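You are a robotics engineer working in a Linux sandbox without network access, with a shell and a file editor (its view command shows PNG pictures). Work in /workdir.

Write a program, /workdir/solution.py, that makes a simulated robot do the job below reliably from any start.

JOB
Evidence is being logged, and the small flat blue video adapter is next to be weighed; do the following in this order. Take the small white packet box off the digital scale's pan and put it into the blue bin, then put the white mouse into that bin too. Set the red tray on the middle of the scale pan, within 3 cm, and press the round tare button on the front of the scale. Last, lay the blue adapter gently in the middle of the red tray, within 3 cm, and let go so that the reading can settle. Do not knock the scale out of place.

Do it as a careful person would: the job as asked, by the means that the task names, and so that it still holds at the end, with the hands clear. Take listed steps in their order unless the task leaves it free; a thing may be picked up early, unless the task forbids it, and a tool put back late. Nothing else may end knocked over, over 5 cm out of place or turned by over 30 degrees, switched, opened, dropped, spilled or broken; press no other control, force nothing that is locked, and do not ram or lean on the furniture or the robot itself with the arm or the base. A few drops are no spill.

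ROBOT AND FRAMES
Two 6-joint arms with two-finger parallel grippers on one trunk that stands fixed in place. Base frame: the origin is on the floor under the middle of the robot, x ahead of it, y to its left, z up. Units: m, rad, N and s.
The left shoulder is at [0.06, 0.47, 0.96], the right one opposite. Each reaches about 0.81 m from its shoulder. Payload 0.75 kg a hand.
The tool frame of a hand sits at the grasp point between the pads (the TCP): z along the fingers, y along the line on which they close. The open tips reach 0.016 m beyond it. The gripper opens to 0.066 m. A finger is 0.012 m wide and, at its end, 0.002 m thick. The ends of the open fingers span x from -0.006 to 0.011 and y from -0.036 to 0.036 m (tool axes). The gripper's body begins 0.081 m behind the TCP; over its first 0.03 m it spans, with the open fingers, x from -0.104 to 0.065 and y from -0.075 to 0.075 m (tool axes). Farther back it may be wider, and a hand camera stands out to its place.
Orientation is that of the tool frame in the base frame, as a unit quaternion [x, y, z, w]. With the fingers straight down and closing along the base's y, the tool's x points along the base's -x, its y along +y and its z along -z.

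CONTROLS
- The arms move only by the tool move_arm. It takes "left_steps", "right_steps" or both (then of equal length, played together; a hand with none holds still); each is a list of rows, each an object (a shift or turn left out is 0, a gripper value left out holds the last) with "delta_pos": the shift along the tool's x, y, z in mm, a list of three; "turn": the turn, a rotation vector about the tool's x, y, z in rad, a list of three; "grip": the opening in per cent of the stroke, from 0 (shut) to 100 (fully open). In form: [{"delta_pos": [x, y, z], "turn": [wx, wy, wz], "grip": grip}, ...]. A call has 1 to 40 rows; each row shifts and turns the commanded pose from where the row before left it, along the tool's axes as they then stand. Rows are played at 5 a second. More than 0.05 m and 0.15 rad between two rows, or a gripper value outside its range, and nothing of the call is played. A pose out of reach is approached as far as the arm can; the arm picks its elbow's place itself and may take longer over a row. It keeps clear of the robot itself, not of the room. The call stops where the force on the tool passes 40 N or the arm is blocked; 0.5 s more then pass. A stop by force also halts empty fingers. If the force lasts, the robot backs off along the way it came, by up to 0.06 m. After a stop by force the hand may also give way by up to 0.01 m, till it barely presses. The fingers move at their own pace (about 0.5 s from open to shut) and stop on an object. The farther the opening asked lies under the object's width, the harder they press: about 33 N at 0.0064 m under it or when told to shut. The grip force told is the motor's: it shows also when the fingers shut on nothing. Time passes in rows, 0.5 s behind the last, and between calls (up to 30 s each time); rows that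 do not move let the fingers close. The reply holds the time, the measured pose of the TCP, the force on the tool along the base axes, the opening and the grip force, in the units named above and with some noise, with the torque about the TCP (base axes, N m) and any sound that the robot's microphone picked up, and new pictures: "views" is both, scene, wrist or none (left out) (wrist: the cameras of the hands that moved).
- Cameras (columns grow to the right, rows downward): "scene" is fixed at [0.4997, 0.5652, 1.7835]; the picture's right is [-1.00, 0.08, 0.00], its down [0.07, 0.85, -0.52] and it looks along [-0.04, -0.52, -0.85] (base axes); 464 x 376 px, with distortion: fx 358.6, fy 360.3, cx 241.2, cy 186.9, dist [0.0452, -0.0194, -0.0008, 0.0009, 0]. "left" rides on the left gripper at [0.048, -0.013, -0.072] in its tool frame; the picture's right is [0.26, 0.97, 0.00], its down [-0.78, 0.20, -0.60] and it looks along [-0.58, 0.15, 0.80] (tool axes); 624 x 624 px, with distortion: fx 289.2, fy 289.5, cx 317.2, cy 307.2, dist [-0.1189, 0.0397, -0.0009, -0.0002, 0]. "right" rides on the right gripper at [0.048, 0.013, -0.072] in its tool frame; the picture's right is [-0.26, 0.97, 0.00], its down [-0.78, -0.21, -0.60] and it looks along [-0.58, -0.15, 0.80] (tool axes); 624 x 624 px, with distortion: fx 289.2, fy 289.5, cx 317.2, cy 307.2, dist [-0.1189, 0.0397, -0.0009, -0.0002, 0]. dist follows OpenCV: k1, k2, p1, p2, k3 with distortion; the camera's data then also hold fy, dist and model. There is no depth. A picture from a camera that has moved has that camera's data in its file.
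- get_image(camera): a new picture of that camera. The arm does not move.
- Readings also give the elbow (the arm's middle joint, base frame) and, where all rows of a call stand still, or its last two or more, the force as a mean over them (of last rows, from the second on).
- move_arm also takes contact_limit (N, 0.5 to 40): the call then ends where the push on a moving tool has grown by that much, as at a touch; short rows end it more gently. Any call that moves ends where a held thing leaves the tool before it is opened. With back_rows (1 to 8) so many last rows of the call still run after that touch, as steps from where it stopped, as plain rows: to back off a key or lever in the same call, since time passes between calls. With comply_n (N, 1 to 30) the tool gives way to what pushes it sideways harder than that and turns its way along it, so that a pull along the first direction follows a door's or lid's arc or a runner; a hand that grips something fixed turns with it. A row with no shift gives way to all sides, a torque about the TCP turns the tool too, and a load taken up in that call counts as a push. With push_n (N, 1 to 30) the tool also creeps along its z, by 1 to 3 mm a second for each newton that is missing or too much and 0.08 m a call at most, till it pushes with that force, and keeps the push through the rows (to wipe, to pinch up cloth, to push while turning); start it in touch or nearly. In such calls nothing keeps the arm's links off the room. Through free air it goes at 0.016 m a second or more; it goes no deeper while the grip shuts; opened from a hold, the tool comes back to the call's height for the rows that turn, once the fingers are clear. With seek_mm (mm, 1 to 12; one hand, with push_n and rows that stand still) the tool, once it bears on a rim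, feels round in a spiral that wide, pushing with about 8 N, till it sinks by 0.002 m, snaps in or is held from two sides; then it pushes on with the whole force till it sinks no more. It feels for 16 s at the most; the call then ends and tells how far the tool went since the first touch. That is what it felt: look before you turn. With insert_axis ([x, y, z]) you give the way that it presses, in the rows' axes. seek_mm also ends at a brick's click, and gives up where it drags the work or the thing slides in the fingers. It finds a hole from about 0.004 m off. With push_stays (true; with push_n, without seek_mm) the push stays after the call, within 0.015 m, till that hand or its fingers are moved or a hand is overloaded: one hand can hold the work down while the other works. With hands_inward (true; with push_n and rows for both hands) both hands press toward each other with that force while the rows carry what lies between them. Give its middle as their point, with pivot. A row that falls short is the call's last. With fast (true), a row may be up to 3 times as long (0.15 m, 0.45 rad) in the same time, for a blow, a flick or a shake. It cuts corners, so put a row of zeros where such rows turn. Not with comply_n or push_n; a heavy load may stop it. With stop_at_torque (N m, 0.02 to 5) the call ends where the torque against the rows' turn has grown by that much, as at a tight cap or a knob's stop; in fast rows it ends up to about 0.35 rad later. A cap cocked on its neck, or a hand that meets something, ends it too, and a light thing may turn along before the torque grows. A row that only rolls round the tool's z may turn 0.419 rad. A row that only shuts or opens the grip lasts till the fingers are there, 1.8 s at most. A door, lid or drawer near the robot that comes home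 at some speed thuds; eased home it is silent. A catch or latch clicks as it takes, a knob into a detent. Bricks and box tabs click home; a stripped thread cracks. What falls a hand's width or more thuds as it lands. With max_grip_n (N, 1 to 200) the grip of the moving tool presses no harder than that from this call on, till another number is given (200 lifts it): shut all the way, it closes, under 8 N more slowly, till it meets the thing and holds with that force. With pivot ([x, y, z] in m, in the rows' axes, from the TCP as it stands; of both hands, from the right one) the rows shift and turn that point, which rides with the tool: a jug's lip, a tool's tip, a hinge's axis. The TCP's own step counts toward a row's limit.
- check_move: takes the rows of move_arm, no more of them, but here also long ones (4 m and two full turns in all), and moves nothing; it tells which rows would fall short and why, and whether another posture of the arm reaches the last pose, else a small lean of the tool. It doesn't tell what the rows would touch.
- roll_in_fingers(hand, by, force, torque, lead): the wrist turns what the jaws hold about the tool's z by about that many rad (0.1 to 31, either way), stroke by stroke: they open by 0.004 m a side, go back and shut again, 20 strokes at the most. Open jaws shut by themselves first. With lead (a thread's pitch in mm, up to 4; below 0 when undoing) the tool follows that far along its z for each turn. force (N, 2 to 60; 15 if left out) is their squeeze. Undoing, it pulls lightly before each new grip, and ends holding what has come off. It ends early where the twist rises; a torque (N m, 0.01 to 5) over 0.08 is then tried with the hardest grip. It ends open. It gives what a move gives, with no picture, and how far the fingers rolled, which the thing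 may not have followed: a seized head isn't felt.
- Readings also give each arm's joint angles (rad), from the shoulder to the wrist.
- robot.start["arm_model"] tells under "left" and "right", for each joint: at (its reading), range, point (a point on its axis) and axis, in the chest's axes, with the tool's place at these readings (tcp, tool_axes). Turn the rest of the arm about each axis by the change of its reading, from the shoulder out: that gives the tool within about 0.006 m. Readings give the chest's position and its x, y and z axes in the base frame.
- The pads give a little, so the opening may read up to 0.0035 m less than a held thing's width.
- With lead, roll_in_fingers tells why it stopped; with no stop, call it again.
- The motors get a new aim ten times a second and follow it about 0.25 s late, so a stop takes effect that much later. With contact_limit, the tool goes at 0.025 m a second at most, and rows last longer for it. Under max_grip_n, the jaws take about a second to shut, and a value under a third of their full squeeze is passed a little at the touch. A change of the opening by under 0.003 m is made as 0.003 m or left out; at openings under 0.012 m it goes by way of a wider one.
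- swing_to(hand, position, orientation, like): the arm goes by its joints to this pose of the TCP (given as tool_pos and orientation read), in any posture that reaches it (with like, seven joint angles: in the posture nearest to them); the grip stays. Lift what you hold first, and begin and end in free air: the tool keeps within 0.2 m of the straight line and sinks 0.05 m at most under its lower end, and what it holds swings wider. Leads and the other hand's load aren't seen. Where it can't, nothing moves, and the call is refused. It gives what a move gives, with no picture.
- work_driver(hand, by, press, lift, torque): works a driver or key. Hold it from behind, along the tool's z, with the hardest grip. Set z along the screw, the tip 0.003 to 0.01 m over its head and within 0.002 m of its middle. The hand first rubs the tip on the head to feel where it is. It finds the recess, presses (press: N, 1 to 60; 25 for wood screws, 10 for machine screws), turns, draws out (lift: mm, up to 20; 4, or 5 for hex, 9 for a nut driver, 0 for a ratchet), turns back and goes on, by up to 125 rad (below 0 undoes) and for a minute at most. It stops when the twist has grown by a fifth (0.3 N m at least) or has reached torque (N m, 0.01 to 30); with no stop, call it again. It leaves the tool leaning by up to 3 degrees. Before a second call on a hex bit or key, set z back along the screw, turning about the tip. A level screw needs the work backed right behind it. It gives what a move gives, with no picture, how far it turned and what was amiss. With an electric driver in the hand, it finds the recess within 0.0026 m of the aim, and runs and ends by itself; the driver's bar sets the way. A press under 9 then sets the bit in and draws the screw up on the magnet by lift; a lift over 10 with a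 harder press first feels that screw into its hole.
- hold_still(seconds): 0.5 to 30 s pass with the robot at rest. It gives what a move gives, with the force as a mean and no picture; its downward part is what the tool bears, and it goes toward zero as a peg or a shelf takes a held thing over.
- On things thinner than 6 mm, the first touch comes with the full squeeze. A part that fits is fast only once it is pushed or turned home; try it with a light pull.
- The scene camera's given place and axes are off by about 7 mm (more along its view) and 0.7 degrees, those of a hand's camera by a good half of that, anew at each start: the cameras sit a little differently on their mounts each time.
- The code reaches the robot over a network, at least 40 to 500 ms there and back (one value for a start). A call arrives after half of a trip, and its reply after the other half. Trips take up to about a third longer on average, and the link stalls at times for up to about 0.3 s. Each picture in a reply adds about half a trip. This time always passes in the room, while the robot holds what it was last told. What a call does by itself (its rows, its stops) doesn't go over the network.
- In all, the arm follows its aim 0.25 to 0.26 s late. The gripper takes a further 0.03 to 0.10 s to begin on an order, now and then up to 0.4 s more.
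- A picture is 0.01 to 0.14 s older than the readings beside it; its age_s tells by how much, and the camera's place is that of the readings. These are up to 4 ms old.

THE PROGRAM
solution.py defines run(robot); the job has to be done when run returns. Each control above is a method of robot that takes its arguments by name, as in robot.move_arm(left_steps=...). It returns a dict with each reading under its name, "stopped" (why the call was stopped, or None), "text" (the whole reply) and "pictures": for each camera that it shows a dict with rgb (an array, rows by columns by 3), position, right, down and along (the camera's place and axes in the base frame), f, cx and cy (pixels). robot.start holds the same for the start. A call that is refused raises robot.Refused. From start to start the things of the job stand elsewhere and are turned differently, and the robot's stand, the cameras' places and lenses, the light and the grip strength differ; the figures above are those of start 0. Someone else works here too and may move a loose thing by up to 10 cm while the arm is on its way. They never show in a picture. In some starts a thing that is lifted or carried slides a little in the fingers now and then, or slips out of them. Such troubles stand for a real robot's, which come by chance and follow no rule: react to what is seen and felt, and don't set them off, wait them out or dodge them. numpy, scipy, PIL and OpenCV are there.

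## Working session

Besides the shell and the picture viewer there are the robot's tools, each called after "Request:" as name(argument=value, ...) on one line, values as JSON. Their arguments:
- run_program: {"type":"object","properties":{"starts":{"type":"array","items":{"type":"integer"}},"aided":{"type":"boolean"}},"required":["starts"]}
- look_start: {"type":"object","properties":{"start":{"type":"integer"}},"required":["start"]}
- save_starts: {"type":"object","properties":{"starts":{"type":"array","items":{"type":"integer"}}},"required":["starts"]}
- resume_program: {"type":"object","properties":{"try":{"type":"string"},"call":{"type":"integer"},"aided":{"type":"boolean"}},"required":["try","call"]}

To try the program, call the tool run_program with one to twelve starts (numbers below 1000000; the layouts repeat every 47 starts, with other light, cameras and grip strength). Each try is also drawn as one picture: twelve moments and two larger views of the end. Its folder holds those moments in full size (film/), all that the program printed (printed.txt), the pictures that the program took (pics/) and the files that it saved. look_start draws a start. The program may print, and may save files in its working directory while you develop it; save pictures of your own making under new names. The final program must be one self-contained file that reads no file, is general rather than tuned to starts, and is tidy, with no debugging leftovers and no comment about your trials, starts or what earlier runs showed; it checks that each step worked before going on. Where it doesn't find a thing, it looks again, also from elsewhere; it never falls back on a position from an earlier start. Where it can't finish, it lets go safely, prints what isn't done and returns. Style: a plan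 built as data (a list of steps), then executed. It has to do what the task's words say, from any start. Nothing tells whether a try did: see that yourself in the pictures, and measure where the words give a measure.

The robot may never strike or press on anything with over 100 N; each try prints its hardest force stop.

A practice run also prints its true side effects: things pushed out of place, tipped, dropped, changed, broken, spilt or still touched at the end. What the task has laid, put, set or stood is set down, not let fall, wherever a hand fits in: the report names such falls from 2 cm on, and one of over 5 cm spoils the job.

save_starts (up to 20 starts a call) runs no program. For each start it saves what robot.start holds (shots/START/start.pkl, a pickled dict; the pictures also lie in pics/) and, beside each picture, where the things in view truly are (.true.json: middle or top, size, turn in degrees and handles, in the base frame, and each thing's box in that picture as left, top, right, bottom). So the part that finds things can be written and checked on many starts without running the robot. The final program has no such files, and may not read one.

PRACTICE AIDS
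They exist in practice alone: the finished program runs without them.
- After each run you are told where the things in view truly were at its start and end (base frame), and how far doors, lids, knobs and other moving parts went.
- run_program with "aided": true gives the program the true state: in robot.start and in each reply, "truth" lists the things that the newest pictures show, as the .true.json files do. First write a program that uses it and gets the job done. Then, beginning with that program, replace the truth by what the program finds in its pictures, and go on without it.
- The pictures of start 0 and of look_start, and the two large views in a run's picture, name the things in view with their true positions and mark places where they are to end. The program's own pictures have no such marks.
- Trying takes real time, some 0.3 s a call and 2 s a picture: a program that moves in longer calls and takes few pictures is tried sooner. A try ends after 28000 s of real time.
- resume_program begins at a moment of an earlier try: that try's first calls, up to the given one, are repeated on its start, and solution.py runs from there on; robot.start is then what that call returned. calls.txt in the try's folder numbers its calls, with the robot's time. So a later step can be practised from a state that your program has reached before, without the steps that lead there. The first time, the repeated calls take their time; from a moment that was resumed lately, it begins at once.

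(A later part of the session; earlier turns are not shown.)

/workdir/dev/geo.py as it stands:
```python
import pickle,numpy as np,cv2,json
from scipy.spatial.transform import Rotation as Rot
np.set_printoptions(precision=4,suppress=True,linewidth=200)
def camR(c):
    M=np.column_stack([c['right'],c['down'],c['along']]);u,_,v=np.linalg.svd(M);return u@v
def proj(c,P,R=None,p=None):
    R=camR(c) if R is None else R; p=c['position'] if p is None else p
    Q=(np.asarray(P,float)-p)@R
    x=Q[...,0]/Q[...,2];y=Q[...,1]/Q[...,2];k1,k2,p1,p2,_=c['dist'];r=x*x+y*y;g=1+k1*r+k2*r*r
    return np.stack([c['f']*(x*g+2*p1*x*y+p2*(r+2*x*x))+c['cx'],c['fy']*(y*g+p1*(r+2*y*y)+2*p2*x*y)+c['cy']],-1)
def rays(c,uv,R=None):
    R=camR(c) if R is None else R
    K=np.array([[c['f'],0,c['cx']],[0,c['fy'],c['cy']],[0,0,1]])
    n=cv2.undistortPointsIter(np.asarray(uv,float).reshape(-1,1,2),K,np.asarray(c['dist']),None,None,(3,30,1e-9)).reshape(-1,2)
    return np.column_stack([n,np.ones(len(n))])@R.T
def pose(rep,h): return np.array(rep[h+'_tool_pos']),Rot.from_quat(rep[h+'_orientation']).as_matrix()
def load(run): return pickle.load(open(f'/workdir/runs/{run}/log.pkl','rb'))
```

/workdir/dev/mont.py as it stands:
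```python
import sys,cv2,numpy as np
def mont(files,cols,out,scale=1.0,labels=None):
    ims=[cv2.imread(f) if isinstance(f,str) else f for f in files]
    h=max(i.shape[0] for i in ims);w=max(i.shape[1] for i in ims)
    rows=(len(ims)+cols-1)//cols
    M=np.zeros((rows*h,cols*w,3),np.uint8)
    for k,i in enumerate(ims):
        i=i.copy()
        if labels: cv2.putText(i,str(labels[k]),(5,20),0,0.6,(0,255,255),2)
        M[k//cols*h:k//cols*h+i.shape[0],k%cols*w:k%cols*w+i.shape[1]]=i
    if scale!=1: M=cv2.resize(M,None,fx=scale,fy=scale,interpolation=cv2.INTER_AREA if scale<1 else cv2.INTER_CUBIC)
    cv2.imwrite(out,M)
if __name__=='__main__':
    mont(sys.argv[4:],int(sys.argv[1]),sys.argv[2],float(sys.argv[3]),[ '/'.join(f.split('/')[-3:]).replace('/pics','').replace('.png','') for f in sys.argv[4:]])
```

```bash
cd /workdir; cat dev/kin.py; cat dev/xlib.py; cat dev/e2.py; cat dev/ana.py
```

```text
import numpy as np
from scipy.spatial.transform import Rotation as Rot
L1,L2,L3,BEND=0.3059,0.300,0.1997,0.1974
SH={'left':np.array([0.06,0.47,0.96]),'right':np.array([0.06,-0.47,0.96])}
def rz(a): c,s=np.cos(a),np.sin(a); return np.array([[c,-s,0],[s,c,0],[0,0,1]])
def ry(a): c,s=np.cos(a),np.sin(a); return np.array([[c,0,s],[0,1,0],[-s,0,c]])
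def fk(h,q):
    m=1 if h=='right' else -1
    A=rz(m*q[0]); e=SH[h]+A@ry(q[1]+BEND)[:,2]*L1
    B=A@ry(q[1]+q[2]); w=e+B[:,2]*L2
    R=B@rz(m*q[3])@ry(q[4])@rz(m*q[5])
    return w+R[:,2]*L3,R
def ik(h,p,R):
    m=1 if h=='right' else -1
    w=p-R[:,2]*L3-SH[h]; d=np.linalg.norm(w)
    az=np.arctan2(w[1],w[0]); b=np.arccos(np.clip((d*d-L1*L1-L2*L2)/(2*L1*L2),-1,1))
    u=np.arctan2(np.hypot(w[0],w[1]),w[2])-np.arctan2(L2*np.sin(b),L1+L2*np.cos(b))
    q1,q2=u-BEND,b+BEND
    M=(rz(az)@ry(q1+q2)).T@R
    return np.array([m*az,q1,q2,m*np.arctan2(M[1,2],M[0,2]),np.arccos(M[2,2]),m*np.arctan2(M[2,1],-M[2,0])])
import pickle, time
import numpy as np, cv2
from scipy.spatial.transform import Rotation as Rot, Slerp
np.set_printoptions(precision=4,suppress=True,linewidth=200)
DOWN=np.diag([-1.,1,-1])
def rz(a): return Rot.from_euler('z',a).as_matrix()
def ry(a): return Rot.from_euler('y',a).as_matrix()
def rx(a): return Rot.from_euler('x',a).as_matrix()
def tool(az,tilt,roll=0): return rz(np.radians(az))@ry(-np.radians(tilt))@DOWN@rz(np.radians(roll))
class X:
    def __init__(s,robot):
        s.r=robot; s.last=robot.start; s.log=[('start',robot.start,None)]
        s.cmd={h:s.pose(h) for h in('left','right')}
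        s.truth={}
        s.note(robot.start)
    def note(s,rep):
        t=rep.get('truth')
        if t:
            things=t if isinstance(t,list) else t.get('things',[])
            for k in things: s.truth[k['name']]=k
    def pose(s,h): return np.array(s.last[h+'_tool_pos']),Rot.from_quat(s.last[h+'_orientation']).as_matrix()
    def rows(s,h,p,R,step=0.03,turn=0.12,grip=None):
        p0,R0=s.cmd[h]
        w=Rot.from_matrix(R0.T@R).as_rotvec()
        n=max(1,int(np.ceil(max(np.linalg.norm(p-p0)/step,np.linalg.norm(w)/turn))))
        rows=[]
        for i in range(n):
            Ri=R0@Rot.from_rotvec(w*i/n).as_matrix()
            rows.append(dict(delta_pos=(Ri.T@(p-p0)/n*1000).tolist(),turn=(w/n).tolist()))
            if grip is not None: rows[-1]['grip']=grip
        return rows
    def go(s,h,p,R=None,tag='',views='none',step=0.03,grip=None,hold=0,**kw):
        p=np.array(p,float)
        if R is None: R=s.cmd[h][1]
        rows=s.rows(h,p,R,step,grip=grip)+[{}]*hold
        while rows:
            part,rows=rows[:40],rows[40:]
            rep=s.r.move_arm(**{h+'_steps':part},views=views if not rows else 'none',**kw)
        s.cmd[h]=(p,R); s.last=rep; s.note(rep); s.log.append((tag,rep,(h,p,R)))
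        pm,Rm=s.pose(h)
        print('%-12s t=%.1f'%(tag,rep['t']),h[0],'cmd',p,'err mm',np.round((pm-p)*1000,1),'deg',np.round(np.degrees(Rot.from_matrix(Rm@R.T).as_rotvec()),1),'F',rep[h+'_ft_force'],'w',rep[h+'_gripper_width'],rep[h+'_grasp_force'],rep['stopped'])
        return rep
    def pic(s,cam,tag=''):
        rep=s.r.get_image(camera=cam); s.note(rep); s.log.append((tag,rep,None)); return rep
    def save(s): pickle.dump(s.log,open('log.pkl','wb'))
def run(robot):
    x=X(robot);T=x.truth
    rng=np.random.default_rng(1)
    sc=np.array(T['parcel scale']['centre']);sy=sc[1]
    S={'left':np.array([0.06,0.47,0.96]),'right':np.array([0.06,-0.47,0.96])}
    x.go('left',[0.27,0.55,1.14],tool(0,0),'park')
    def reach(h,p,R): return np.linalg.norm(p-0.2*R[:,2]-S[h])
    def tour(h,lo,hi,n,aim):
        k=0
        while k<n:
            p=rng.uniform(lo,hi);d=aim-p
            az=np.degrees(np.arctan2(d[1],d[0]))+rng.uniform(-35,35)
            if abs(az)>100: continue
            R=rx(np.radians(rng.uniform(-12,12)))@tool(az,rng.uniform(-5,40))
            if not 0.3<reach(h,p,R)<0.585: continue
            x.go(h,p,R,'tour',views='wrist');k+=1
            if k%4==0:
                x.go(h,p+[0,0,-0.03],R,'down',views='wrist')
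                x.go(h,p+[0,0.02,-0.03],R,'side',views='wrist')
                x.go(h,p,R,'again',views='wrist')
    tour('right',[0.28,sy-0.5,1.05],[0.5,sy-0.22,1.12],16,np.array([0.6,sy-0.25,0]))
    m=np.array(T['mouse']['centre'])
    x.go('right',m+[-0.03,0,0.17],tool(0,0),'mouse',views='wrist')
    for az,tilt,back,up in((0,30,0.06,0.05),(0,45,0.07,0.045),(45,40,0.07,0.045),(90,40,0.07,0.06),(45,0,0.02,0.06),(-30,0,0.02,0.1)):
        x.go('right',m+[-back*np.cos(np.radians(az)),-back*np.sin(np.radians(az)),up],tool(az,tilt),'mouse',views='wrist')
    x.go('right',[0.3,sy-0.5,1.1],tool(0,0),'park')
    for g in(100,75,50,25,0): x.go('right',[0.3,sy-0.5,1.1],tool(0,-15),'finger',views='wrist',grip=g,hold=3)
    x.go('right',[0.25,-0.5,1.14],tool(0,0),'park',grip=100)
    tour('left',[0.27,sy-0.08,1.11],[0.42,sy+0.3,1.16],12,np.array([0.55,sy-0.03,0]))
    x.save()
from sol import *
import pickle,json
np.set_printoptions(precision=3,suppress=True,linewidth=200)
NAMES={'parcel scale':'scale','parts bin':'bin','reject tray':'tray','screen wipes box':'box','mouse':'mouse','video adapter':'adapter'}
def truth(things,out=None):
    out={} if out is None else out
    for t in things:
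        n=NAMES.get(t['name'])
        if n is None: continue
        if n=='mouse' and abs(t['centre'][0]-0.52)<0.06 and t['yaw']==-95 and t['centre'][1]<-0.35: continue
        T=frame([*t['centre'][:2],t['foot_top_z'][0]],about(2,np.radians(t['yaw'])))
        if n=='scale': T=T@frame([0,0.02,0],about(2,np.pi/2))
        if n=='adapter': T=T@frame([0,0.006,0])
        out[n]=T
    return out
def read(rep,h): return frame(rep[h+'_tool_pos'],Rotation.from_quat(rep[h+'_orientation']).as_matrix())
def campose(pic,cam,bodies,blockers,span=7,use=None,top=3):
    """camera pose from bodies at known poses; blockers ride with the camera"""
    use=use or list(bodies)
    def views(c,fine):
        M=c@inv(cam)
        E={n:Edges(pic,c,SHAPES[n],bodies[n],[(SHAPES[m],bodies[m]) for m in bodies if m!=n]+[(s,M@p) for s,p in blockers],fine) for n in use}
        return {n:e for n,e in E.items() if len(e.local)>3}
    E=views(cam,False)
    if not E: return None
    a=np.radians(np.linspace(-span,span,21));C=np.array(list(itertools.product(a,a,a[::2])));sc=0;maps={}
    for n,e in E.items():
        col=e.shape.colour
        if col not in maps: maps[col]=pic.edge_maps(col,4)
        P=apply(bodies[n],e.local[::3]);J=np.stack([(pic.project(cam@frame(rotation=turn(1e-4*k)),P)-e.pixels[::3])/1e-4 for k in np.eye(3)])
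        sc=sc+pic.match(maps[col],e.pixels[::3]+np.tensordot(C,J,1),e.normals[::3]).sum(1)*(1.5 if col else 1)
    best=None;starts=[]
    for k in np.argsort(-sc):
        if all(np.linalg.norm(C[k]-s)>0.035 for s in starts): starts.append(C[k])
        if len(starts)==top: break
    prior=np.array([0.012]*3+[np.radians(span/2)]*3)**-2.
    for s in starts:
        c=cam@frame(rotation=turn(s))
        for r,widths,fine in((16,(7,6,5,4,3),False),(8,(3,2.5,2,1.5,1.2),False),(4,(1.2,1,.8,.8,.8,.8),True)):
            E=views(c,fine)
            for e in E.values(): e.search(r)
            for wd in widths:
                H=np.diag(prior);b=prior*gap(c,cam)
                for n,e in E.items():
                    P,g,way,w=e.pull(c,bodies[n],wd);A=-np.c_[g,np.cross(P-c[:3,3],g)];w=w/(9*wd**2)
                    H=H+A.T@(A*w[:,None]);b=b+A.T@(w*way)
                c=nudge(c,1.5*np.linalg.solve(H,b))
        if not E: continue
        tot=sum(e.found[e.outline].sum() for e in E.values());cnt=sum(e.outline.sum() for e in E.values())
        if best is None or tot>best[0]: best=(tot,cnt,c,E,np.linalg.inv(H))
    return best
def draw(pic,E,z=1):
    im=cv2.resize(pic.rgb[...,::-1],None,fx=z,fy=z,interpolation=cv2.INTER_CUBIC)
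    for e in E:
        for u,f in zip(e.pixels,getattr(e,'found',np.ones(len(e.pixels)))): cv2.circle(im,tuple(np.round((u+.5)*z-.5).astype(int)),1,(0,255,0) if f else (255,0,255),-1)
    return im
```

View /workdir/start0/pics/000_scene.png

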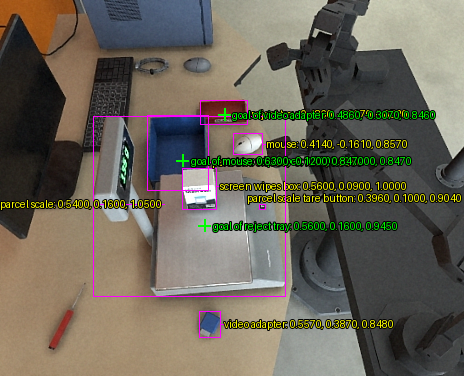

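```bash
cd /workdir; cat dev/t4.py; cat dev/t6.py; cat dev/table.py; cd dev; OMP_NUM_THREADS=1 python3 table.py 2>&1 | head -70
```

```text
from ana import *
from kin import L1,L2,L3,BEND,SH,rz,ry
D={**pickle.load(open('cams_005_start8.pkl','rb')),**pickle.load(open('cams_005_start5.pkl','rb'))}
def chain(h,q):
    m=1 if h=='right' else -1
    A=rz(m*q[0]); e=SH[h]+A@ry(q[1]+BEND)[:,2]*L1
    B=A@ry(q[1]+q[2]); w=e+B[:,2]*L2
    C=B@rz(m*q[3]); R=C@ry(q[4])@rz(m*q[5])
    return np.array([SH[h],SH[h],e,w,w,w]),np.array([UP,A[:,1],A[:,1],B[:,2],C[:,1],R[:,2]]),w+R[:,2]*L3,R
def feats(h,d,mode):
    pts,ax,tcp,R=chain(h,d['q']);c=d['nom'][:3,3]
    J=np.vstack([np.cross(ax,c-pts).T,ax.T])
    masses=[(0.8,(pts[1]+pts[2])/2+0.3*(pts[2]-pts[1]),1),(0.32,pts[2]+0.35*(pts[3]-pts[2]),2),(0.41,pts[2]+0.8*(pts[3]-pts[2]),3),(0.12,pts[3]+0.05*R[:,2],4),(0.65,tcp-0.11*R[:,2]-0.012*R[:,0],5)]
    tau=np.array([sum(ax[j]@np.cross(p-pts[j],-9.81*m*UP) for m,p,k in masses if k>=j) for j in range(6)])
    mount=np.block([[R,np.zeros((3,3))],[np.zeros((3,3)),R]])
    F=[J,mount];s=[0.03]*6+[0.003]*3+[0.006]*3
    if 'sag' in mode: F.append(J[:,1:]*tau[1:]);s+=[0.003,0.005,0.02,0.02,0.02]
    if 'play' in mode: F.append(J[:,3:]*np.tanh(tau[3:]/0.05));s+=[0.01]*3
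    if 'base' in mode: F.append(np.block([[np.eye(3),np.cross(np.eye(3),c-SH[h]).T],[np.zeros((3,3)),np.eye(3)]]));s+=[0.004]*3+[0.01]*3
    if 'gain' in mode: F.append(J*(d['q']-[0.6,0,1.5,0,1.3,0]));s+=[0.01]*6
    if 'tcp' in mode: F.append(np.block([[R,np.cross(R.T,c-tcp).T],[np.zeros((3,3)),R]]));s+=[0.004]*3+[0.04]*3
    return np.hstack(F),np.array(s)
for mode in ([],['sag'],['sag','play'],['sag','base'],['sag','gain'],['sag','tcp'],['sag','tcp','base','gain','play']):
  print(mode);allr=[]
  for run in sorted({k[0] for k in D}):
    for h in('right','left'):
        K=[k for k in D if k[0]==run and k[2]==h and D[k]['score']>0.65]
        W={k:1. for k in K}
        for it in range(5):
            s=feats(h,D[K[0]],mode)[1];H=np.diag(s**-2.);b=0
            for k in K:
                d=D[k];F=feats(h,d,mode)[0];I=np.linalg.inv(4*d['cov']+np.diag([0.001]*3+[0.003]*3)**2)*W[k]
                H=H+F.T@I@F;b=b+F.T@I@gap(d['nom'],d['cam'])
            w=np.linalg.solve(H,b)
            r=np.array([gap(D[k]['nom'],D[k]['cam'])-feats(h,D[k],mode)[0]@w for k in K])
            for k,x in zip(K,r): W[k]=1/(1+(np.linalg.norm(x[3:])/0.015)**2)
        allr.append(r)
        if mode in(['sag'],): print(' ',run,h,len(K),np.round(np.degrees(w[:6]),1),np.round(w[6:9]*1000,1),np.round(w[12:]*1000,1))
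  r=np.vstack(allr);print('   median mm %.1f deg %.2f  90%%: %.1f %.2f'%(np.median(np.linalg.norm(r[:,:3],axis=1))*1000,np.degrees(np.median(np.linalg.norm(r[:,3:],axis=1))),np.percentile(np.linalg.norm(r[:,:3],axis=1),90)*1000,np.degrees(np.percentile(np.linalg.norm(r[:,3:],axis=1),90))))
from ana import *
from mont import mont
from scipy.optimize import least_squares
D={**pickle.load(open('cams_005_start8.pkl','rb')),**pickle.load(open('cams_005_start5.pkl','rb'))}
V=[]
for run in['005_start5','005_start8','005_start13','004_start0']:
    L=pickle.load(open(f'../runs/{run}/log.pkl','rb'));T={}
    for l in L: truth(l[1].get('truth',[]),T)
    for (r,i,h),d in D.items():
        if r==run and h=='right' and d['score']>0.75:
            pic=Picture(L[i][1]['pictures']['right']);M=d['cam']@inv(d['nom'])
            bl=[(s,M@p) for s,p in fingers(d['tool'],0.066)]+[(SHAPES[n],T[n]) for n in T if n!='mouse']
            e=Edges(pic,d['cam'],SHAPES['mouse'],T['mouse'],bl,False)
            if len(e.local)>0.85*e.outline_count and np.linalg.norm(d['cam'][:3,3]-T['mouse'][:3,3])<0.3: V.append((pic,d['cam'],T['mouse'],bl))
print(len(V))
def ell(p):
    rx,ry,rz_,cz,cy,tap=p
    P=[(rx*np.sin(a)*u*(1+tap*np.cos(a)),cy+ry*np.cos(a),max(0,cz+rz_*np.sin(a)*v)) for a in np.linspace(0,np.pi,13) for u,v,_ in ring(1,18)]
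    return np.unique(np.round(P,6),axis=0)
p=np.array([0.031,0.054,0.02,0.015,0,0])
for it in range(6):
    S=Shape([ell(p)],'white',0.004);Q=[];N=[];Wt=[];G=[];ims=[]
    for pic,cam,T,bl in V:
        e=Edges(pic,cam,S,T,bl,False);e.search(10);c=cam
        Tm=T
        for wd in(4,3,2,1.5,1.5):
            P,g,way,w=e.pull(c,Tm,wd);H=g.T@(g*w[:,None])+np.eye(3)/0.001**2*5;Tm=nudge(Tm,np.r_[np.linalg.solve(H,g.T@(w*way)-5*(Tm-T)[:3,3]/0.001**2),0,0,0])
        P,g,way,w=e.pull(c,Tm,2.5)
        gl=g@T[:3,:3];k=np.linalg.norm(gl,axis=1);n=gl/k[:,None]
        Q.append((e.local*n).sum(1)+way/k+n@(T[:3,:3].T@(Tm-T)[:3,3]));N.append(n);Wt.append(w)
        if len(ims)<8 and np.linalg.norm(cam[:3,3]-T[:3,3])<0.2:
            e=Edges(pic,cam,S,Tm,bl,False);cc=pic.project(cam,apply(T,[[0,0,0.015]]))[0]
            im=np.pad(draw(pic,[e],2),((300,300),(300,300),(0,0)));x,y=(cc*2+300).astype(int);ims.append(im[y-200:y+200,x-200:x+200])
    Q,N,Wt=np.concatenate(Q),np.vstack(N),np.concatenate(Wt)
    r=least_squares(lambda p:np.sqrt(Wt)*((N@np.array([(p[0]*np.sin(a)*u*(1+p[5]*np.cos(a)),p[4]+p[1]*np.cos(a),max(0,p[3]+p[2]*np.sin(a)*v)) for a in np.linspace(0,np.pi,13) for u,v,_ in ring(1,18)]).T).max(1)-Q)*1000,p,loss='cauchy',x_scale=[.001]*5+[.03])
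    p=r.x;print(p*1000,np.median(np.abs(r.fun)))
mont(ims,4,'m1.png')
import json,pickle,sys,glob
import numpy as np
for s in range(60):
    T={}
    for c in ['scene','left','right']:
        for t in json.load(open(f'shots/{s}/pics/000_{c}.true.json'))['things']: T.setdefault(t['name'],t)
    st=pickle.load(open(f'shots/{s}/start.pkl','rb'))
    def f(n):
        t=T.get(n)
        if not t: return '   none   '
        c=t.get('centre',t.get('top'))
        return '%.3f %6.3f %.3f %4d|'%(c[0],c[1],c[2],t.get('yaw',0))
    print('%2d'%s,*[f(n) for n in ['screen wipes box','parts bin','mouse','reject tray','parcel scale pan','parcel scale tare button','video adapter']])
    if s==0: N=set(T)
    if set(T)!=N: print(set(T)^N)
print()
for s in range(60):
    T={}
    for c in ['scene','left','right']:
        for t in json.load(open(f'shots/{s}/pics/000_{c}.true.json'))['things']: T.setdefault(t['name'],t)
    st=pickle.load(open(f'shots/{s}/start.pkl','rb'))
    if s<25: print(s,[T[n].get('size') for n in sorted(T)], st['pictures']['scene']['position'],st['pictures']['scene']['along'],st['pictures']['scene']['f'],st['left_tool_pos'],st['right_tool_pos'],st['chest position'])
Traceback (most recent call last):
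  File "/workdir/dev/table.py", line 6, in <module>
    for t in json.load(open(f'shots/{s}/pics/000_{c}.true.json'))['things']: T.setdefault(t['name'],t)
                       ~~~~^^^^^^^^^^^^^^^^^^^^^^^^^^^^^^^^^^^^^
FileNotFoundError: [Errno 2] No such file or directory: 'shots/0/pics/000_scene.true.json'
```

```bash
cd /workdir; cat shots/0/pics/*scene*.true.json | head -c 5000; ls shots/0 shots/0/pics; cat dev/mont.py; cat dev/jerr.py
```

```text
{"time_s": 0.0, "things": [{"name": "screen wipes box", "centre": [0.56, 0.09, 1.0], "size": [0.075, 0.05, 0.11], "yaw": 180.0, "tilt": 0, "foot_top_z": [0.945, 1.055], "box": [182, 168, 216, 209]}, {"name": "parts bin", "centre": [0.63, -0.12, 0.885], "size": [0.17, 0.21, 0.09], "yaw": -180.0, "tilt": 0, "foot_top_z": [0.84, 0.93], "box": [147, 115, 208, 190]}, {"name": "mouse", "centre": [0.414, -0.161, 0.857], "size": [0.062, 0.108, 0.035], "yaw": -63.0, "tilt": 0, "foot_top_z": [0.84, 0.875], "box": [233, 133, 262, 154]}, {"name": "reject tray", "centre": [0.486, -0.307, 0.852], "size": [0.16, 0.08, 0.025], "yaw": -180.0, "tilt": 0, "foot_top_z": [0.84, 0.865], "box": [200, 100, 247, 124]}, {"name": "parcel scale pan", "top": [0.56, 0.16, 0.945], "size": [0.296, 0.22], "yaw": -90.0}, {"name": "parcel scale tare button", "centre": [0.396, 0.1, 0.904], "handles": [[0.396, 0.1, 0.906]], "moves": "slides", "axis": [0.51, 0.0, -0.86], "now": -0.0, "shut_open": [0.0, 0.002], "box": [259, 204, 265, 209]}, {"name": "video adapter", "centre": [0.557, 0.387, 0.848], "size": [0.04, 0.052, 0.016], "yaw": 149.0, "tilt": 0, "foot_top_z": [0.84, 0.856], "box": [199, 311, 220, 337]}, {"name": "parcel scale", "centre": [0.54, 0.16, 1.05], "size": [0.32, 0.36, 0.42], "yaw": -90.0, "tilt": 0, "foot_top_z": [0.84, 1.26], "box": [93, 116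, 285, 296]}]}shots/0:
pics
start.pkl

shots/0/pics:
000_left.json
000_left.png
000_left.true.json
000_right.json
000_right.png
000_right.true.json
000_scene.json
000_scene.png
000_scene.true.json
import sys,cv2,numpy as np
def mont(files,cols,out,scale=1.0,labels=None):
    ims=[cv2.imread(f) if isinstance(f,str) else f for f in files]
    h=max(i.shape[0] for i in ims);w=max(i.shape[1] for i in ims)
    rows=(len(ims)+cols-1)//cols
    M=np.zeros((rows*h,cols*w,3),np.uint8)
    for k,i in enumerate(ims):
        i=i.copy()
        if labels: cv2.putText(i,str(labels[k]),(5,20),0,0.6,(0,255,255),2)
        M[k//cols*h:k//cols*h+i.shape[0],k%cols*w:k%cols*w+i.shape[1]]=i
    if scale!=1: M=cv2.resize(M,None,fx=scale,fy=scale,interpolation=cv2.INTER_AREA if scale<1 else cv2.INTER_CUBIC)
    cv2.imwrite(out,M)
if __name__=='__main__':
    mont(sys.argv[4:],int(sys.argv[1]),sys.argv[2],float(sys.argv[3]),[ '/'.join(f.split('/')[-3:]).replace('/pics','').replace('.png','') for f in sys.argv[4:]])
from geo import *
from kin import *
L=load('004_start0');prev={}
for tag,rep,c in L:
    if c is None: continue
    h,p,R=c
    q=np.delete(rep[h+'_joint angles'],2)
    pf,Rf=fk(h,q); pm,Rm=pose(rep,h)
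    qc=ik(h,p,R); qm=ik(h,pm,Rm)
    print('%-8s'%tag,h[0],'fk',np.round((pf-pm)*1000,1),'dq',np.round((qc-prev.get(h,qc))*1000).astype(int),'err',np.round((q-qc)*1000).astype(int))
    prev[h]=qc
```

```bash
cd /workdir; OMP_NUM_THREADS=1 python3 dev/table.py 2>&1 | head -47; cd dev; python3 jerr.py | head -60
```

```text
 0 0.560  0.090 1.000  180| 0.630 -0.120 0.885 -180| 0.414 -0.161 0.857  -63| 0.486 -0.307 0.852 -180| 0.560  0.160 0.945  -90| 0.396  0.100 0.904    0| 0.557  0.387 0.848  149|
 1 0.510 -0.060 1.000  180| 0.580 -0.270 0.885 -180| 0.346 -0.309 0.857  -65| 0.435 -0.429 0.852 -180| 0.510  0.010 0.945  -90| 0.346 -0.050 0.904    0| 0.453  0.312 0.848  170|
{'note pad', 'laptop', 'laptop power adapter', 'second near repair desk laptop lid'}
 2 0.510  0.040 1.000  180| 0.601 -0.220 0.885  -94| 0.364 -0.139 0.857  -71| 0.436 -0.385 0.852  180| 0.510  0.110 0.945  -90| 0.346  0.050 0.904    0| 0.430  0.420 0.848  174|
{'note pad', 'laptop', 'laptop power adapter', 'second near repair desk laptop lid'}
 3 0.510  0.040 1.000  180| 0.643 -0.282 0.885 -176| 0.417 -0.181 0.857  -94| 0.437 -0.337 0.852  180| 0.510  0.110 0.945  -90| 0.346  0.050 0.904    0| 0.430  0.426 0.848  -81|
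{'note pad', 'laptop', 'laptop power adapter', 'second near repair desk laptop lid'}
 4 0.510  0.040 1.000  180| 0.580 -0.170 0.885 -180| 0.399 -0.152 0.857  -35| 0.407 -0.332 0.852  180| 0.510  0.110 0.945  -90| 0.346  0.050 0.904    0| 0.533  0.394 0.848 -108|
 5 0.510  0.040 1.000  180| 0.635 -0.197 0.885  -96| 0.390 -0.252 0.857   22| 0.427 -0.417 0.852  180|    none    0.346  0.050 0.904    0| 0.389  0.431 0.848 -156|
{'note pad', 'laptop', 'laptop power adapter', 'second near repair desk laptop lid', 'parcel scale pan'}
 6 0.560  0.090 1.000  180| 0.686 -0.144 0.885    3| 0.380 -0.135 0.857 -174| 0.488 -0.284 0.852  180| 0.560  0.160 0.945  -90| 0.396  0.100 0.904    0| 0.516  0.427 0.848  -80|
 7 0.510  0.040 1.000  180| 0.560 -0.179 0.885   94| 0.372 -0.305 0.857  -92| 0.435 -0.394 0.852  180| 0.510  0.110 0.945  -90| 0.346  0.050 0.904    0| 0.538  0.392 0.848   94|
{'note pad', 'laptop', 'laptop power adapter', 'second near repair desk laptop lid'}
 8 0.510  0.040 1.000  180| 0.588 -0.228 0.885   -2| 0.350 -0.144 0.857  -15| 0.396 -0.293 0.852  180| 0.510  0.110 0.945  -90| 0.346  0.050 0.904    0| 0.409  0.410 0.848 -148|
 9 0.510  0.040 1.000  180| 0.631 -0.214 0.885 -160| 0.409 -0.154 0.857   54| 0.415 -0.370 0.852  180| 0.510  0.110 0.945  -90| 0.346  0.050 0.904    0| 0.432  0.360 0.848   -9|
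{'note pad', 'laptop', 'laptop power adapter', 'second near repair desk laptop lid'}
10 0.510  0.040 1.000  180| 0.644 -0.196 0.885   -7| 0.383 -0.174 0.857  177| 0.405 -0.335 0.852  180| 0.510  0.110 0.945  -90| 0.346  0.050 0.904    0| 0.554  0.388 0.848  -40|
11 0.510  0.090 1.000  180| 0.604 -0.119 0.885  -80| 0.361 -0.076 0.857 -169| 0.420 -0.298 0.852  180| 0.510  0.160 0.945  -90| 0.346  0.100 0.904    0| 0.502  0.395 0.848  -63|
{'note pad', 'laptop', 'second near repair desk laptop lid'}
12 0.510  0.040 1.000  180| 0.578 -0.179 0.885   82| 0.383 -0.173 0.857  106| 0.433 -0.381 0.852  180| 0.510  0.110 0.945  -90| 0.346  0.050 0.904    0| 0.457  0.435 0.848 -100|
{'note pad', 'laptop', 'laptop power adapter', 'second near repair desk laptop lid'}
13 0.510  0.040 1.000  180| 0.602 -0.198 0.885    0| 0.402 -0.151 0.857  149| 0.410 -0.368 0.852  180| 0.510  0.110 0.945  -90| 0.346  0.050 0.904    0| 0.552  0.366 0.848 -108|
14 0.510  0.040 1.000  180| 0.623 -0.227 0.885  -78| 0.350 -0.118 0.857 -109| 0.397 -0.344 0.852  180| 0.510  0.110 0.945  -90| 0.346  0.050 0.904    0| 0.483  0.410 0.848  -86|
{'note pad', 'laptop', 'second near repair desk laptop lid'}
15 0.510  0.040 1.000  180| 0.580 -0.170 0.885  180| 0.431 -0.147 0.857  155| 0.431 -0.327 0.852  180| 0.510  0.110 0.945  -90| 0.346  0.050 0.904    0| 0.477  0.446 0.848 -110|
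16 0.510  0.040 1.000  180| 0.522 -0.196 0.885   -9| 0.352 -0.265 0.857  -19| 0.425 -0.381 0.852  180| 0.510  0.110 0.945  -90| 0.346  0.050 0.904    0| 0.429  0.399 0.848  176|
17 0.510  0.040 1.000  180| 0.595 -0.196 0.885 -151| 0.366 -0.158 0.857 -142| 0.429 -0.385 0.852  180| 0.510  0.110 0.945  -90| 0.346  0.050 0.904    0| 0.483  0.333 0.848  133|
{'note pad', 'laptop', 'laptop power adapter', 'second near repair desk laptop lid'}
18 0.510  0.040 1.000  180| 0.632 -0.268 0.885   16| 0.420 -0.216 0.857   11| 0.430 -0.381 0.852  180| 0.510  0.110 0.945  -90| 0.346  0.050 0.904    0| 0.526  0.323 0.848  162|
{'note pad', 'laptop', 'laptop power adapter', 'second near repair desk laptop lid'}
19 0.510  0.040 1.000  180| 0.610 -0.188 0.885  165| 0.370 -0.234 0.857   84| 0.413 -0.364 0.852  180| 0.510  0.110 0.945  -90| 0.346  0.050 0.904    0| 0.560  0.359 0.848 -144|
20 0.510  0.040 1.000  180| 0.614 -0.191 0.885    5| 0.413 -0.217 0.857 -136| 0.420 -0.380 0.852  180| 0.510  0.110 0.945  -90| 0.346  0.050 0.904    0| 0.516  0.369 0.848    8|
{'note pad', 'laptop', 'laptop power adapter', 'second near repair desk laptop lid'}
21 0.510  0.040 1.000  180| 0.568 -0.174 0.885   97| 0.402 -0.222 0.857 -176| 0.426 -0.404 0.852  180| 0.510  0.110 0.945  -90| 0.346  0.050 0.904    0| 0.532  0.371 0.848  -86|
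{'note pad', 'laptop', 'laptop power adapter', 'second near repair desk laptop lid'}
22 0.510  0.040 1.000  180| 0.625 -0.217 0.885  158| 0.380 -0.160 0.857  -49| 0.426 -0.420 0.852  180| 0.510  0.110 0.945  -90| 0.346  0.050 0.904    0| 0.497  0.377 0.848 -128|
23 0.510 -0.060 1.000  180| 0.627 -0.335 0.885  176| 0.462 -0.207 0.857   93| 0.439 -0.513 0.852  180| 0.510  0.010 0.945  -90| 0.346 -0.050 0.904    0| 0.501  0.298 0.848  -95|
24 0.510  0.040 1.000  180| 0.608 -0.270 0.885  -10| 0.328 -0.150 0.857  -93| 0.409 -0.345 0.852  180|    none    0.346  0.050 0.904    0| 0.424  0.444 0.848  127|
{'note pad', 'laptop', 'laptop power adapter', 'second near repair desk laptop lid', 'parcel scale pan'}
25 0.510  0.040 1.000  180| 0.580 -0.170 0.885 -180| 0.353 -0.176 0.857   62| 0.398 -0.298 0.852  180| 0.510  0.110 0.945  -90| 0.346  0.050 0.904    0| 0.433  0.324 0.848   33|
26 0.560  0.090 1.000  180| 0.651 -0.111 0.885   87| 0.464 -0.131 0.857  -83| 0.482 -0.358 0.852  180| 0.560  0.160 0.945  -90| 0.396  0.100 0.904    0| 0.518  0.394 0.848   43|
27 0.510  0.040 1.000  180| 0.612 -0.268 0.885 -165| 0.355 -0.124 0.857  -41| 0.395 -0.282 0.852  180|    none    0.346  0.050 0.904    0| 0.455  0.396 0.848  -82|
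{'note pad', 'laptop', 'laptop power adapter', 'second near repair desk laptop lid', 'parcel scale pan'}
28 0.510  0.040 1.000  180| 0.616 -0.235 0.885  -80| 0.353 -0.115 0.857  -85| 0.402 -0.234 0.852  180| 0.510  0.110 0.945  -90| 0.346  0.050 0.904    0| 0.499  0.388 0.848  163|
29 0.510  0.040 1.000  180| 0.602 -0.177 0.885  107| 0.399 -0.233 0.857  -82| 0.436 -0.353 0.852 -180| 0.510  0.110 0.945  -90| 0.346  0.050 0.904    0| 0.435  0.442 0.848   23|
30 0.510  0.140 1.000  180| 0.614 -0.107 0.885 -179| 0.449 -0.032 0.857 -162| 0.433 -0.247 0.852 -180| 0.510  0.210 0.945  -90| 0.346  0.150 0.904    0| 0.463  0.531 0.848  -70|
31 0.510  0.240 1.000  180| 0.604 -0.054 0.885    5| 0.367  0.065 0.857  144| 0.401 -0.104 0.852  180| 0.510  0.310 0.945  -90| 0.346  0.250 0.904    0| 0.534  0.514 0.848 -109|
zero     r fk [ 0.4  0.4 -0.5] dq [0 0 0 0 0 0] err [ 0  3 -4  0  4 -1]
zero     r fk [ 0.4  0.5 -0.1] dq [0 0 0 0 0 0] err [ 0  3 -6  0  4 -1]
zero     r fk [ 0.4  0.5 -0.2] dq [0 0 0 0 0 0] err [ 0  3 -6  0  4 -1]
step     r fk [ 0.3 -0.  -0.2] dq [ -93  183 -312   -1  129  -94] err [  2  -2 -12   1  10   4]
step     r fk [0.3 0.4 0.1] dq [ -67 -250  416   -1 -166  -68] err [  0  31 -21   2  10   2]
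step     r fk [0.2 0.4 0. ] dq [   0  -59  260    0 -202    0] err [ -2  31 -16   2   9  -2]
step     r fk [-0.3  0.3  0.5] dq [   0   59 -260    0  202    0] err [ -2 -11   7   2  -3  -2]
zero     r fk [-0.   0.7 -0.5] dq [0 0 0 0 0 0] err [-2 -7  2  2  0 -2]
1mm x    r fk [ 0.1  0.8 -0.4] dq [-2  3 -5  0  2 -2] err [ 0 -7  2  2  0  0]
1mm x    r fk [-0.3  0.4 -0.5] dq [-2  3 -5  0  2 -2] err [  2 -10   6   2   0   2]
1mm x    r fk [ 0.3  0.2 -0. ] dq [-2  3 -5  0  2 -2] err [  0 -11   7   2  -1   1]
1mm x    r fk [ 0.7  0.1 -0.3] dq [-2  3 -5  0  2 -2] err [ 1 -7 -2  2  3  1]
1mm x    r fk [ 0.2  0.5 -0.5] dq [-2  3 -5  0  2 -2] err [ 0 -8 -1  2  3  0]
1mm x    r fk [0.3 0.2 0. ] dq [-2  3 -5  0  2 -2] err [ 0 -8  0  2  2  0]
1mm y    r fk [ 0.1  0.3 -0.4] dq [ 1  4 -6  0  2  1] err [-1 -8  1  2  2 -1]
1mm y    r fk [ 0.3  0.5 -0.4] dq [ 1  4 -6  0  2  1] err [ -3 -11   5   2   0  -3]
1mm y    r fk [ 0.5  0.3 -0.4] dq [ 1  4 -6  0  2  1] err [-4 -8  1  2  1 -4]
1mm y    r fk [ 0.7  0.3 -0.3] dq [ 1  4 -6  0  2  1] err [-6 -8  1  2  0 -6]
1mm y    r fk [ 0.3  0.2 -0.3] dq [ 1  4 -6  0  2  1] err [-5 -9  4  2  0 -7]
1mm y    r fk [-0.3  0.3 -0. ] dq [ 1  4 -6  0  2  1] err [ -5 -10   5   2   0  -7]
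2mm z    r fk [ 0.4  0.5 -0.4] dq [  0  -4  14   0 -10   0] err [ -5  -4 -11   2   7  -7]
2mm z    r fk [ 0.7  0.4 -0.5] dq [ 0 -4 13  0 -9  0] err [ -5   0 -14   2   8  -7]
2mm z    r fk [ 0.2  0.2 -0.2] dq [ 0 -4 13  0 -9  0] err [ -4   3 -14   2  10  -7]
2mm z    r fk [-0.   0.3 -0.1] dq [ 0 -4 13  0 -9  0] err [ -4   7 -19   2  11  -7]
2mm z    r fk [ 0.   0.3 -0. ] dq [ 0 -4 13  0 -9  0] err [ -4  11 -10   2   7  -7]
2mm z    r fk [0.4 0.4 0.2] dq [ 0 -3 12  0 -9  0] err [ -4  14 -16   2   9  -7]
mouse    r fk [ 0.4 -0.2  0.6] dq [-174   82  107    0 -201 -643] err [ -1 -18   4   3  -4   7]
mouse    r fk [ 0.4  0.1 -0.3] dq [   0   -4  275    0 -270    0] err [-2 -7 -7  3  2  2]
mouse    r fk [ 0.4 -0.  -0.5] dq [   0   45  133    0 -178    0] err [ -2 -12  -4   3   0   2]
shut     r fk [ 0.2  0.3 -0. ] dq [0 0 0 0 0 0] err [-4 -5 -4  7  6 -2]
half     r fk [ 0.6  0.2 -0.8] dq [0 0 0 0 0 0] err [-4 -3 -4  3  2  0]
open     r fk [-0.1  0.5 -0.4] dq [   0  -53 -221    0  273    0] err [-4 23  9  7 -6  0]
tray     r fk [0.6 0.4 0.2] dq [-336 -117  195    0  -77  135] err [  0  30 -10  12   3  -7]
tray     r fk [ 0.5  0.  -0.1] dq [   0   61  183    0 -244    0] err [ -2  -7 -11  12   8  -7]
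tray     r fk [ 0.4 -0.1 -0.2] dq [   0  -64 -345    0  409    0] err [-7 26 13 12 -6 -7]
bin      r fk [ 0.3 -0.2 -0.2] dq [ 191  307 -478  -13  -91 -334] err [-8 -6  3 10  7  3]
bin      r fk [-0.   0.5 -0.3] dq [   2  -50  184  -21 -483   11] err [ -6  36 -14  13  19 -10]
back     r fk [0.5 0.2 0.7] dq [ 269 -494  351   34  753  262] err [ -8  19  -9  -3  -5 -14]
button   l fk [-0.2 -0.3 -0.7] dq [0 0 0 0 0 0] err [ 1 -9  6 -3  5  4]
button   l fk [ 0.4 -0.   0.2] dq [  41  -58  405 -145 -450  598] err [ -5  28  -7   7   3 -12]
box      l fk [ 0.1 -0.8 -0.4] dq [ -18   90 -643 -130  430 -122] err [  5 -16  25   6 -14   9]
box      l fk [ 0. -1.  0.] dq [   1  -25  270 -358 -496  148] err [  4  10 -20  13  17  -5]
up       l fk [ 0.8  0.3 -0.1] dq [-565 -433  355  633  556 -640] err [ -2  26  -7   5 -10  -4]
adapter  l fk [ 0.1 -0.2 -0.2] dq [-167  428 -168    0 -260 -167] err [-1 -7  8  9  5 -6]
adapter  l fk [ 0.   0.5 -0.1] dq [  -7  121   68    0 -189 -548] err [  1  -2 -13  12   9   2]
up       l fk [ 0.6 -0.1 -0.7] dq [ 227 -683  153    0  530  227] err [-13  18  16  12 -11  -8]
show     l fk [ 0.4 -0.1 -0.3] dq [ 603  473 -562    0   89 1144] err [ -2 -21  26  -2 -17  -4]
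see      r fk [0.3 0.3 0.2] dq [  -83  -123   275   600  -678 -1240] err [-2 -4  1 -1  5  3]
show     l fk [ 0.1  0.  -0. ] dq [    0     0     0     0     0 -1571] err [ 2 -7  2 -5  1  4]
show     l fk [ 0.4 -0.4 -0.5] dq [    0     0     0     0     0 -1396] err [ 2 -5  0 -2 -1  5]
```

```bash
cd /workdir; python3 dev/mont.py 4 dev/m1.png 0.9 shots/{1,2,3,4,5,6,7,8,9,10,11,12}/pics/000_scene.png; python3 -c "
import pickle
s=pickle.load(open('shots/0/start.pkl','rb'));print(s.keys());print(s['text'][:3000]);print(s['arm_model'])"
```

```text
dict_keys(['stopped', 'text', 't', 'left_tool_pos', 'left_orientation', 'left_ft_force', 'left_torque', 'left_gripper_width', 'left_grasp_force', 'left_joint angles', 'left_elbow', 'right_tool_pos', 'right_orientation', 'right_ft_force', 'right_torque', 'right_gripper_width', 'right_grasp_force', 'right_joint angles', 'right_elbow', 'chest position', 'chest axes', 'pictures', 'arm_model'])
t: 0.0
left_tool_pos: [0.3057, 0.1794, 1.1378]
left_orientation: [0.0, 1.0, 0.004, -0.004]
left_ft_force: [-0.6, -0.1, 0.6]
left_torque: [0.03, -0.03, -0.03]
left_gripper_width: 0.066
left_grasp_force: 0.0
left_joint angles: [0.869, 0.122, 0.0, 1.155, 0.0, 1.874, 0.867]
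left_elbow: [0.1218, 0.397, 1.2511]
right_tool_pos: [0.2758, -0.0894, 1.137]
right_orientation: [-0.001, 1.0, -0.005, -0.004]
right_ft_force: [0.6, 1.5, 0.4]
right_torque: [-0.02, 0.0, 0.02]
right_gripper_width: 0.066
right_grasp_force: 0.1
right_joint angles: [1.054, 0.374, 0.0, 0.789, 0.002, 1.993, 1.052]
right_elbow: [0.141, -0.3269, 1.2179]
chest position: [0.0001, 0.0001, 0.96]
chest axes: [[1.0, 0.0, 0.0], [0.0, 1.0, 0.0], [0.0, 0.0, 1.0]]
{'left': {'at': [0.86865, 0.1213, 0.0, 1.15523, 0.0007, 1.87536, 0.86743], 'range': [[-3.05433, 3.05433], [-1.81514, 1.22173], [0.0, 0.0], [0.03491, 3.10669], [-3.05433, 3.05433], [-1.8326, 2.19911], [-3.05433, 3.05433]], 'point': [[0.06, 0.47, -0.048], [0.06, 0.47, 0.0], [0.06, 0.47, 0.0], [0.1216, 0.3972, 0.2906], [0.2453, 0.251, 0.3486], [0.3071, 0.178, 0.3776], [0.3063, 0.1788, 0.2729]], 'axis': [[0.0, 0.0, -1.0], [0.7634, 0.6459, 0.0], [0.0, 0.0, 0.0], [0.7634, 0.6459, 0.0], [-0.6182, 0.7306, -0.2901], [0.7635, 0.6458, -0.0007], [0.0071, -0.0074, 0.9999]], 'slides': [False, False, False, False, False, False, False], 'tcp': [0.3057, 0.1795, 0.1779], 'tool_axes': [[-1.0, 0.0006, 0.0063], [0.0006, 1.0, 0.0074], [-0.0063, 0.0074, -1.0]]}, 'right': {'at': [1.05418, 0.37333, 0.0, 0.78889, 0.00192, 1.99247, 1.05226], 'range': [[-3.05433, 3.05433], [-1.81514, 1.22173], [0.0, 0.0], [0.03491, 3.10669], [-3.05433, 3.05433], [-1.8326, 2.19911], [-3.05433, 3.05433]], 'point': [[0.06, -0.47, -0.0481], [0.06, -0.47, 0.0], [0.06, -0.47, 0.0], [0.1414, -0.3266, 0.2576], [0.2321, -0.167, 0.3371], [0.2774, -0.0872, 0.3768], [0.2766, -0.0883, 0.2721]], 'axis': [[0.0, 0.0, 1.0], [-0.8695, 0.4939, 0.0], [0.0, 0.0, 0.0], [-0.8695, 0.4939, 0.0], [0.4532, 0.798, 0.3973], [-0.8699, 0.4932, 0.0018], [-0.008, -0.0105, -0.9999]], 'slides': [False, False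, False, False, False, False, False], 'tcp': [0.2759, -0.0893, 0.1771], 'tool_axes': [[-1.0, -0.0019, 0.0072], [-0.002, 0.9999, -0.0105], [-0.0072, -0.0105, -0.9999]]}}
```

View /workdir/dev/m1.png

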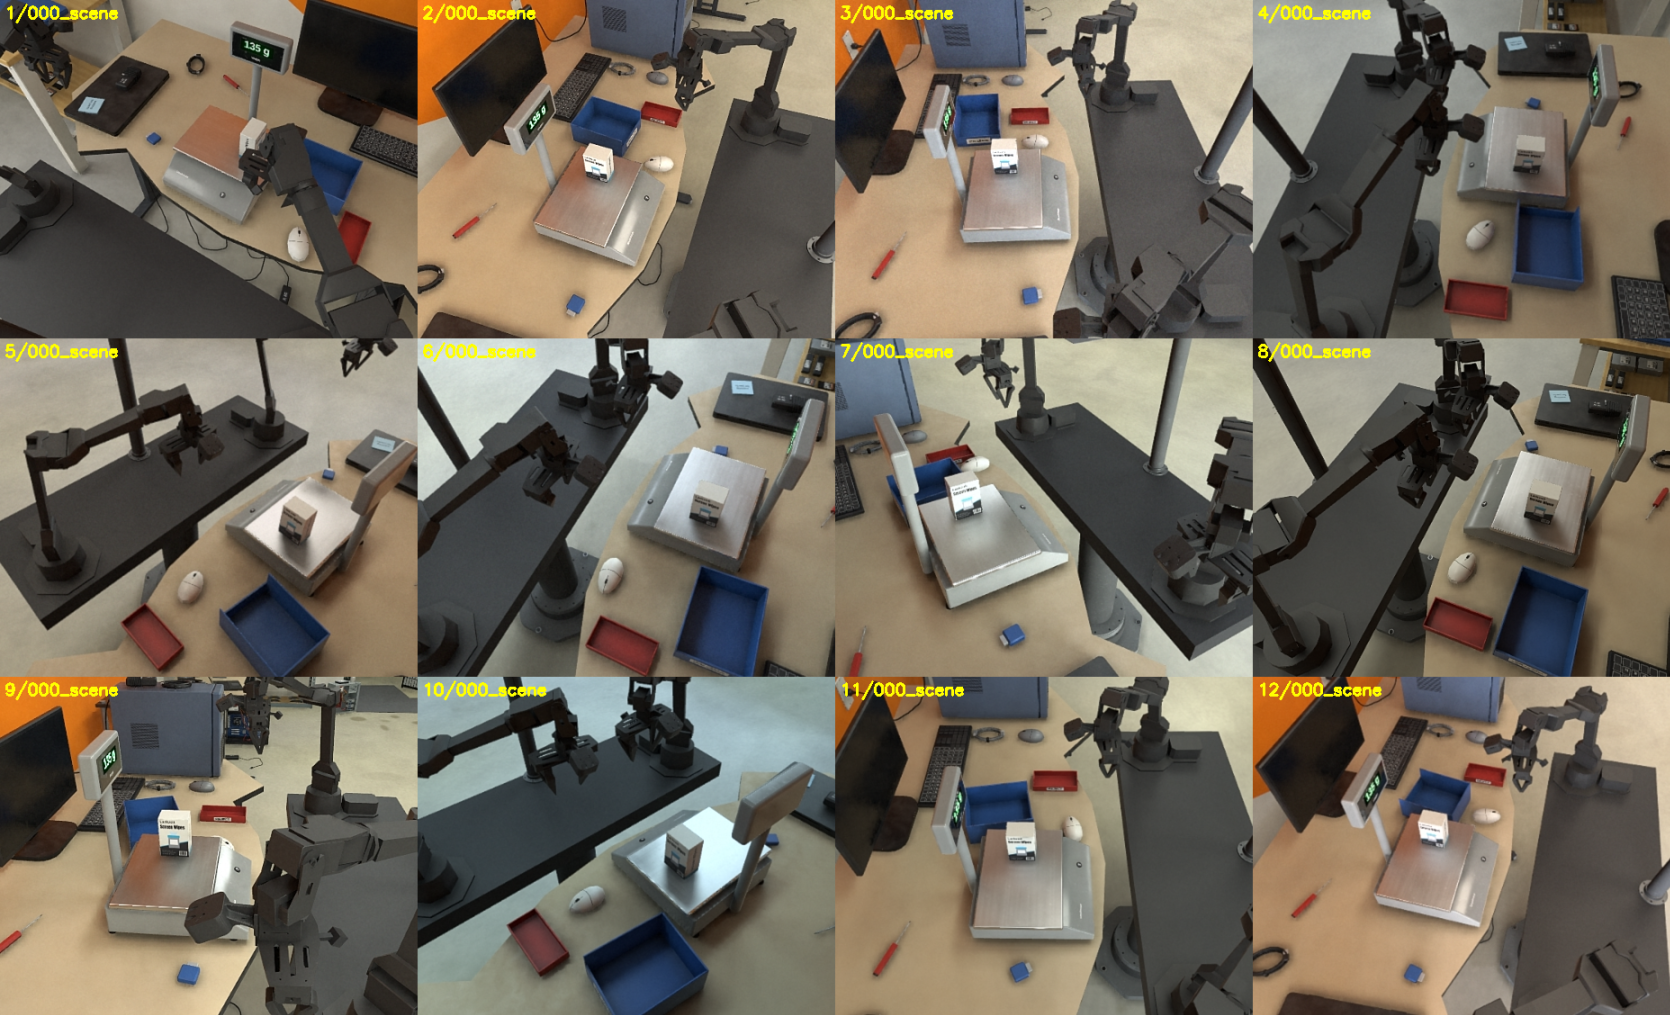

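```bash
cd /workdir/dev; cat t7.py; cat > t8.py <<'E'
from ana import *
from mont import mont
ims=[]
for run in ['005_start5','005_start8','005_start13']:
    L=pickle.load(open(f'../runs/{run}/log.pkl','rb'))
    for tag,rep,c in L:
        if tag=='mouse' and len(ims)%2==0 or tag=='finger' and abs(rep['right_gripper_width']-0.033)<0.004:
            im=rep['pictures']['right']['rgb'][...,::-1]
            ims.append(cv2.resize((255*(im[200:624,60:600]/255.)**0.6).astype(np.uint8),None,fx=1.5,fy=1.5,interpolation=cv2.INTER_CUBIC))
            if tag=='mouse': last=1
mont(ims[:4],2,'m1.png')
E
python3 t8.py
```

```text
from ana import *
from mont import mont
ims=[]
for run in['005_start5','005_start8']:
    L=pickle.load(open(f'../runs/{run}/log.pkl','rb'))
    for i,(tag,rep,_) in enumerate(L):
        if tag=='finger' and abs(rep['right_gripper_width']-0.0495)>0.005 and abs(rep['right_gripper_width']-0.0165)>0.005:
            pic=Picture(rep['pictures']['right']);F=fingers(read(rep,'right'),rep['right_gripper_width'])
            E=[Edges(pic,pic.pose,s,p,[],False) for s,p in F]
            pic.rgb=(255*(pic.rgb/255.)**0.6).astype(np.uint8)
            ims.append(draw(pic,E)[160:])
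mont(ims,3,'m2.png')
```

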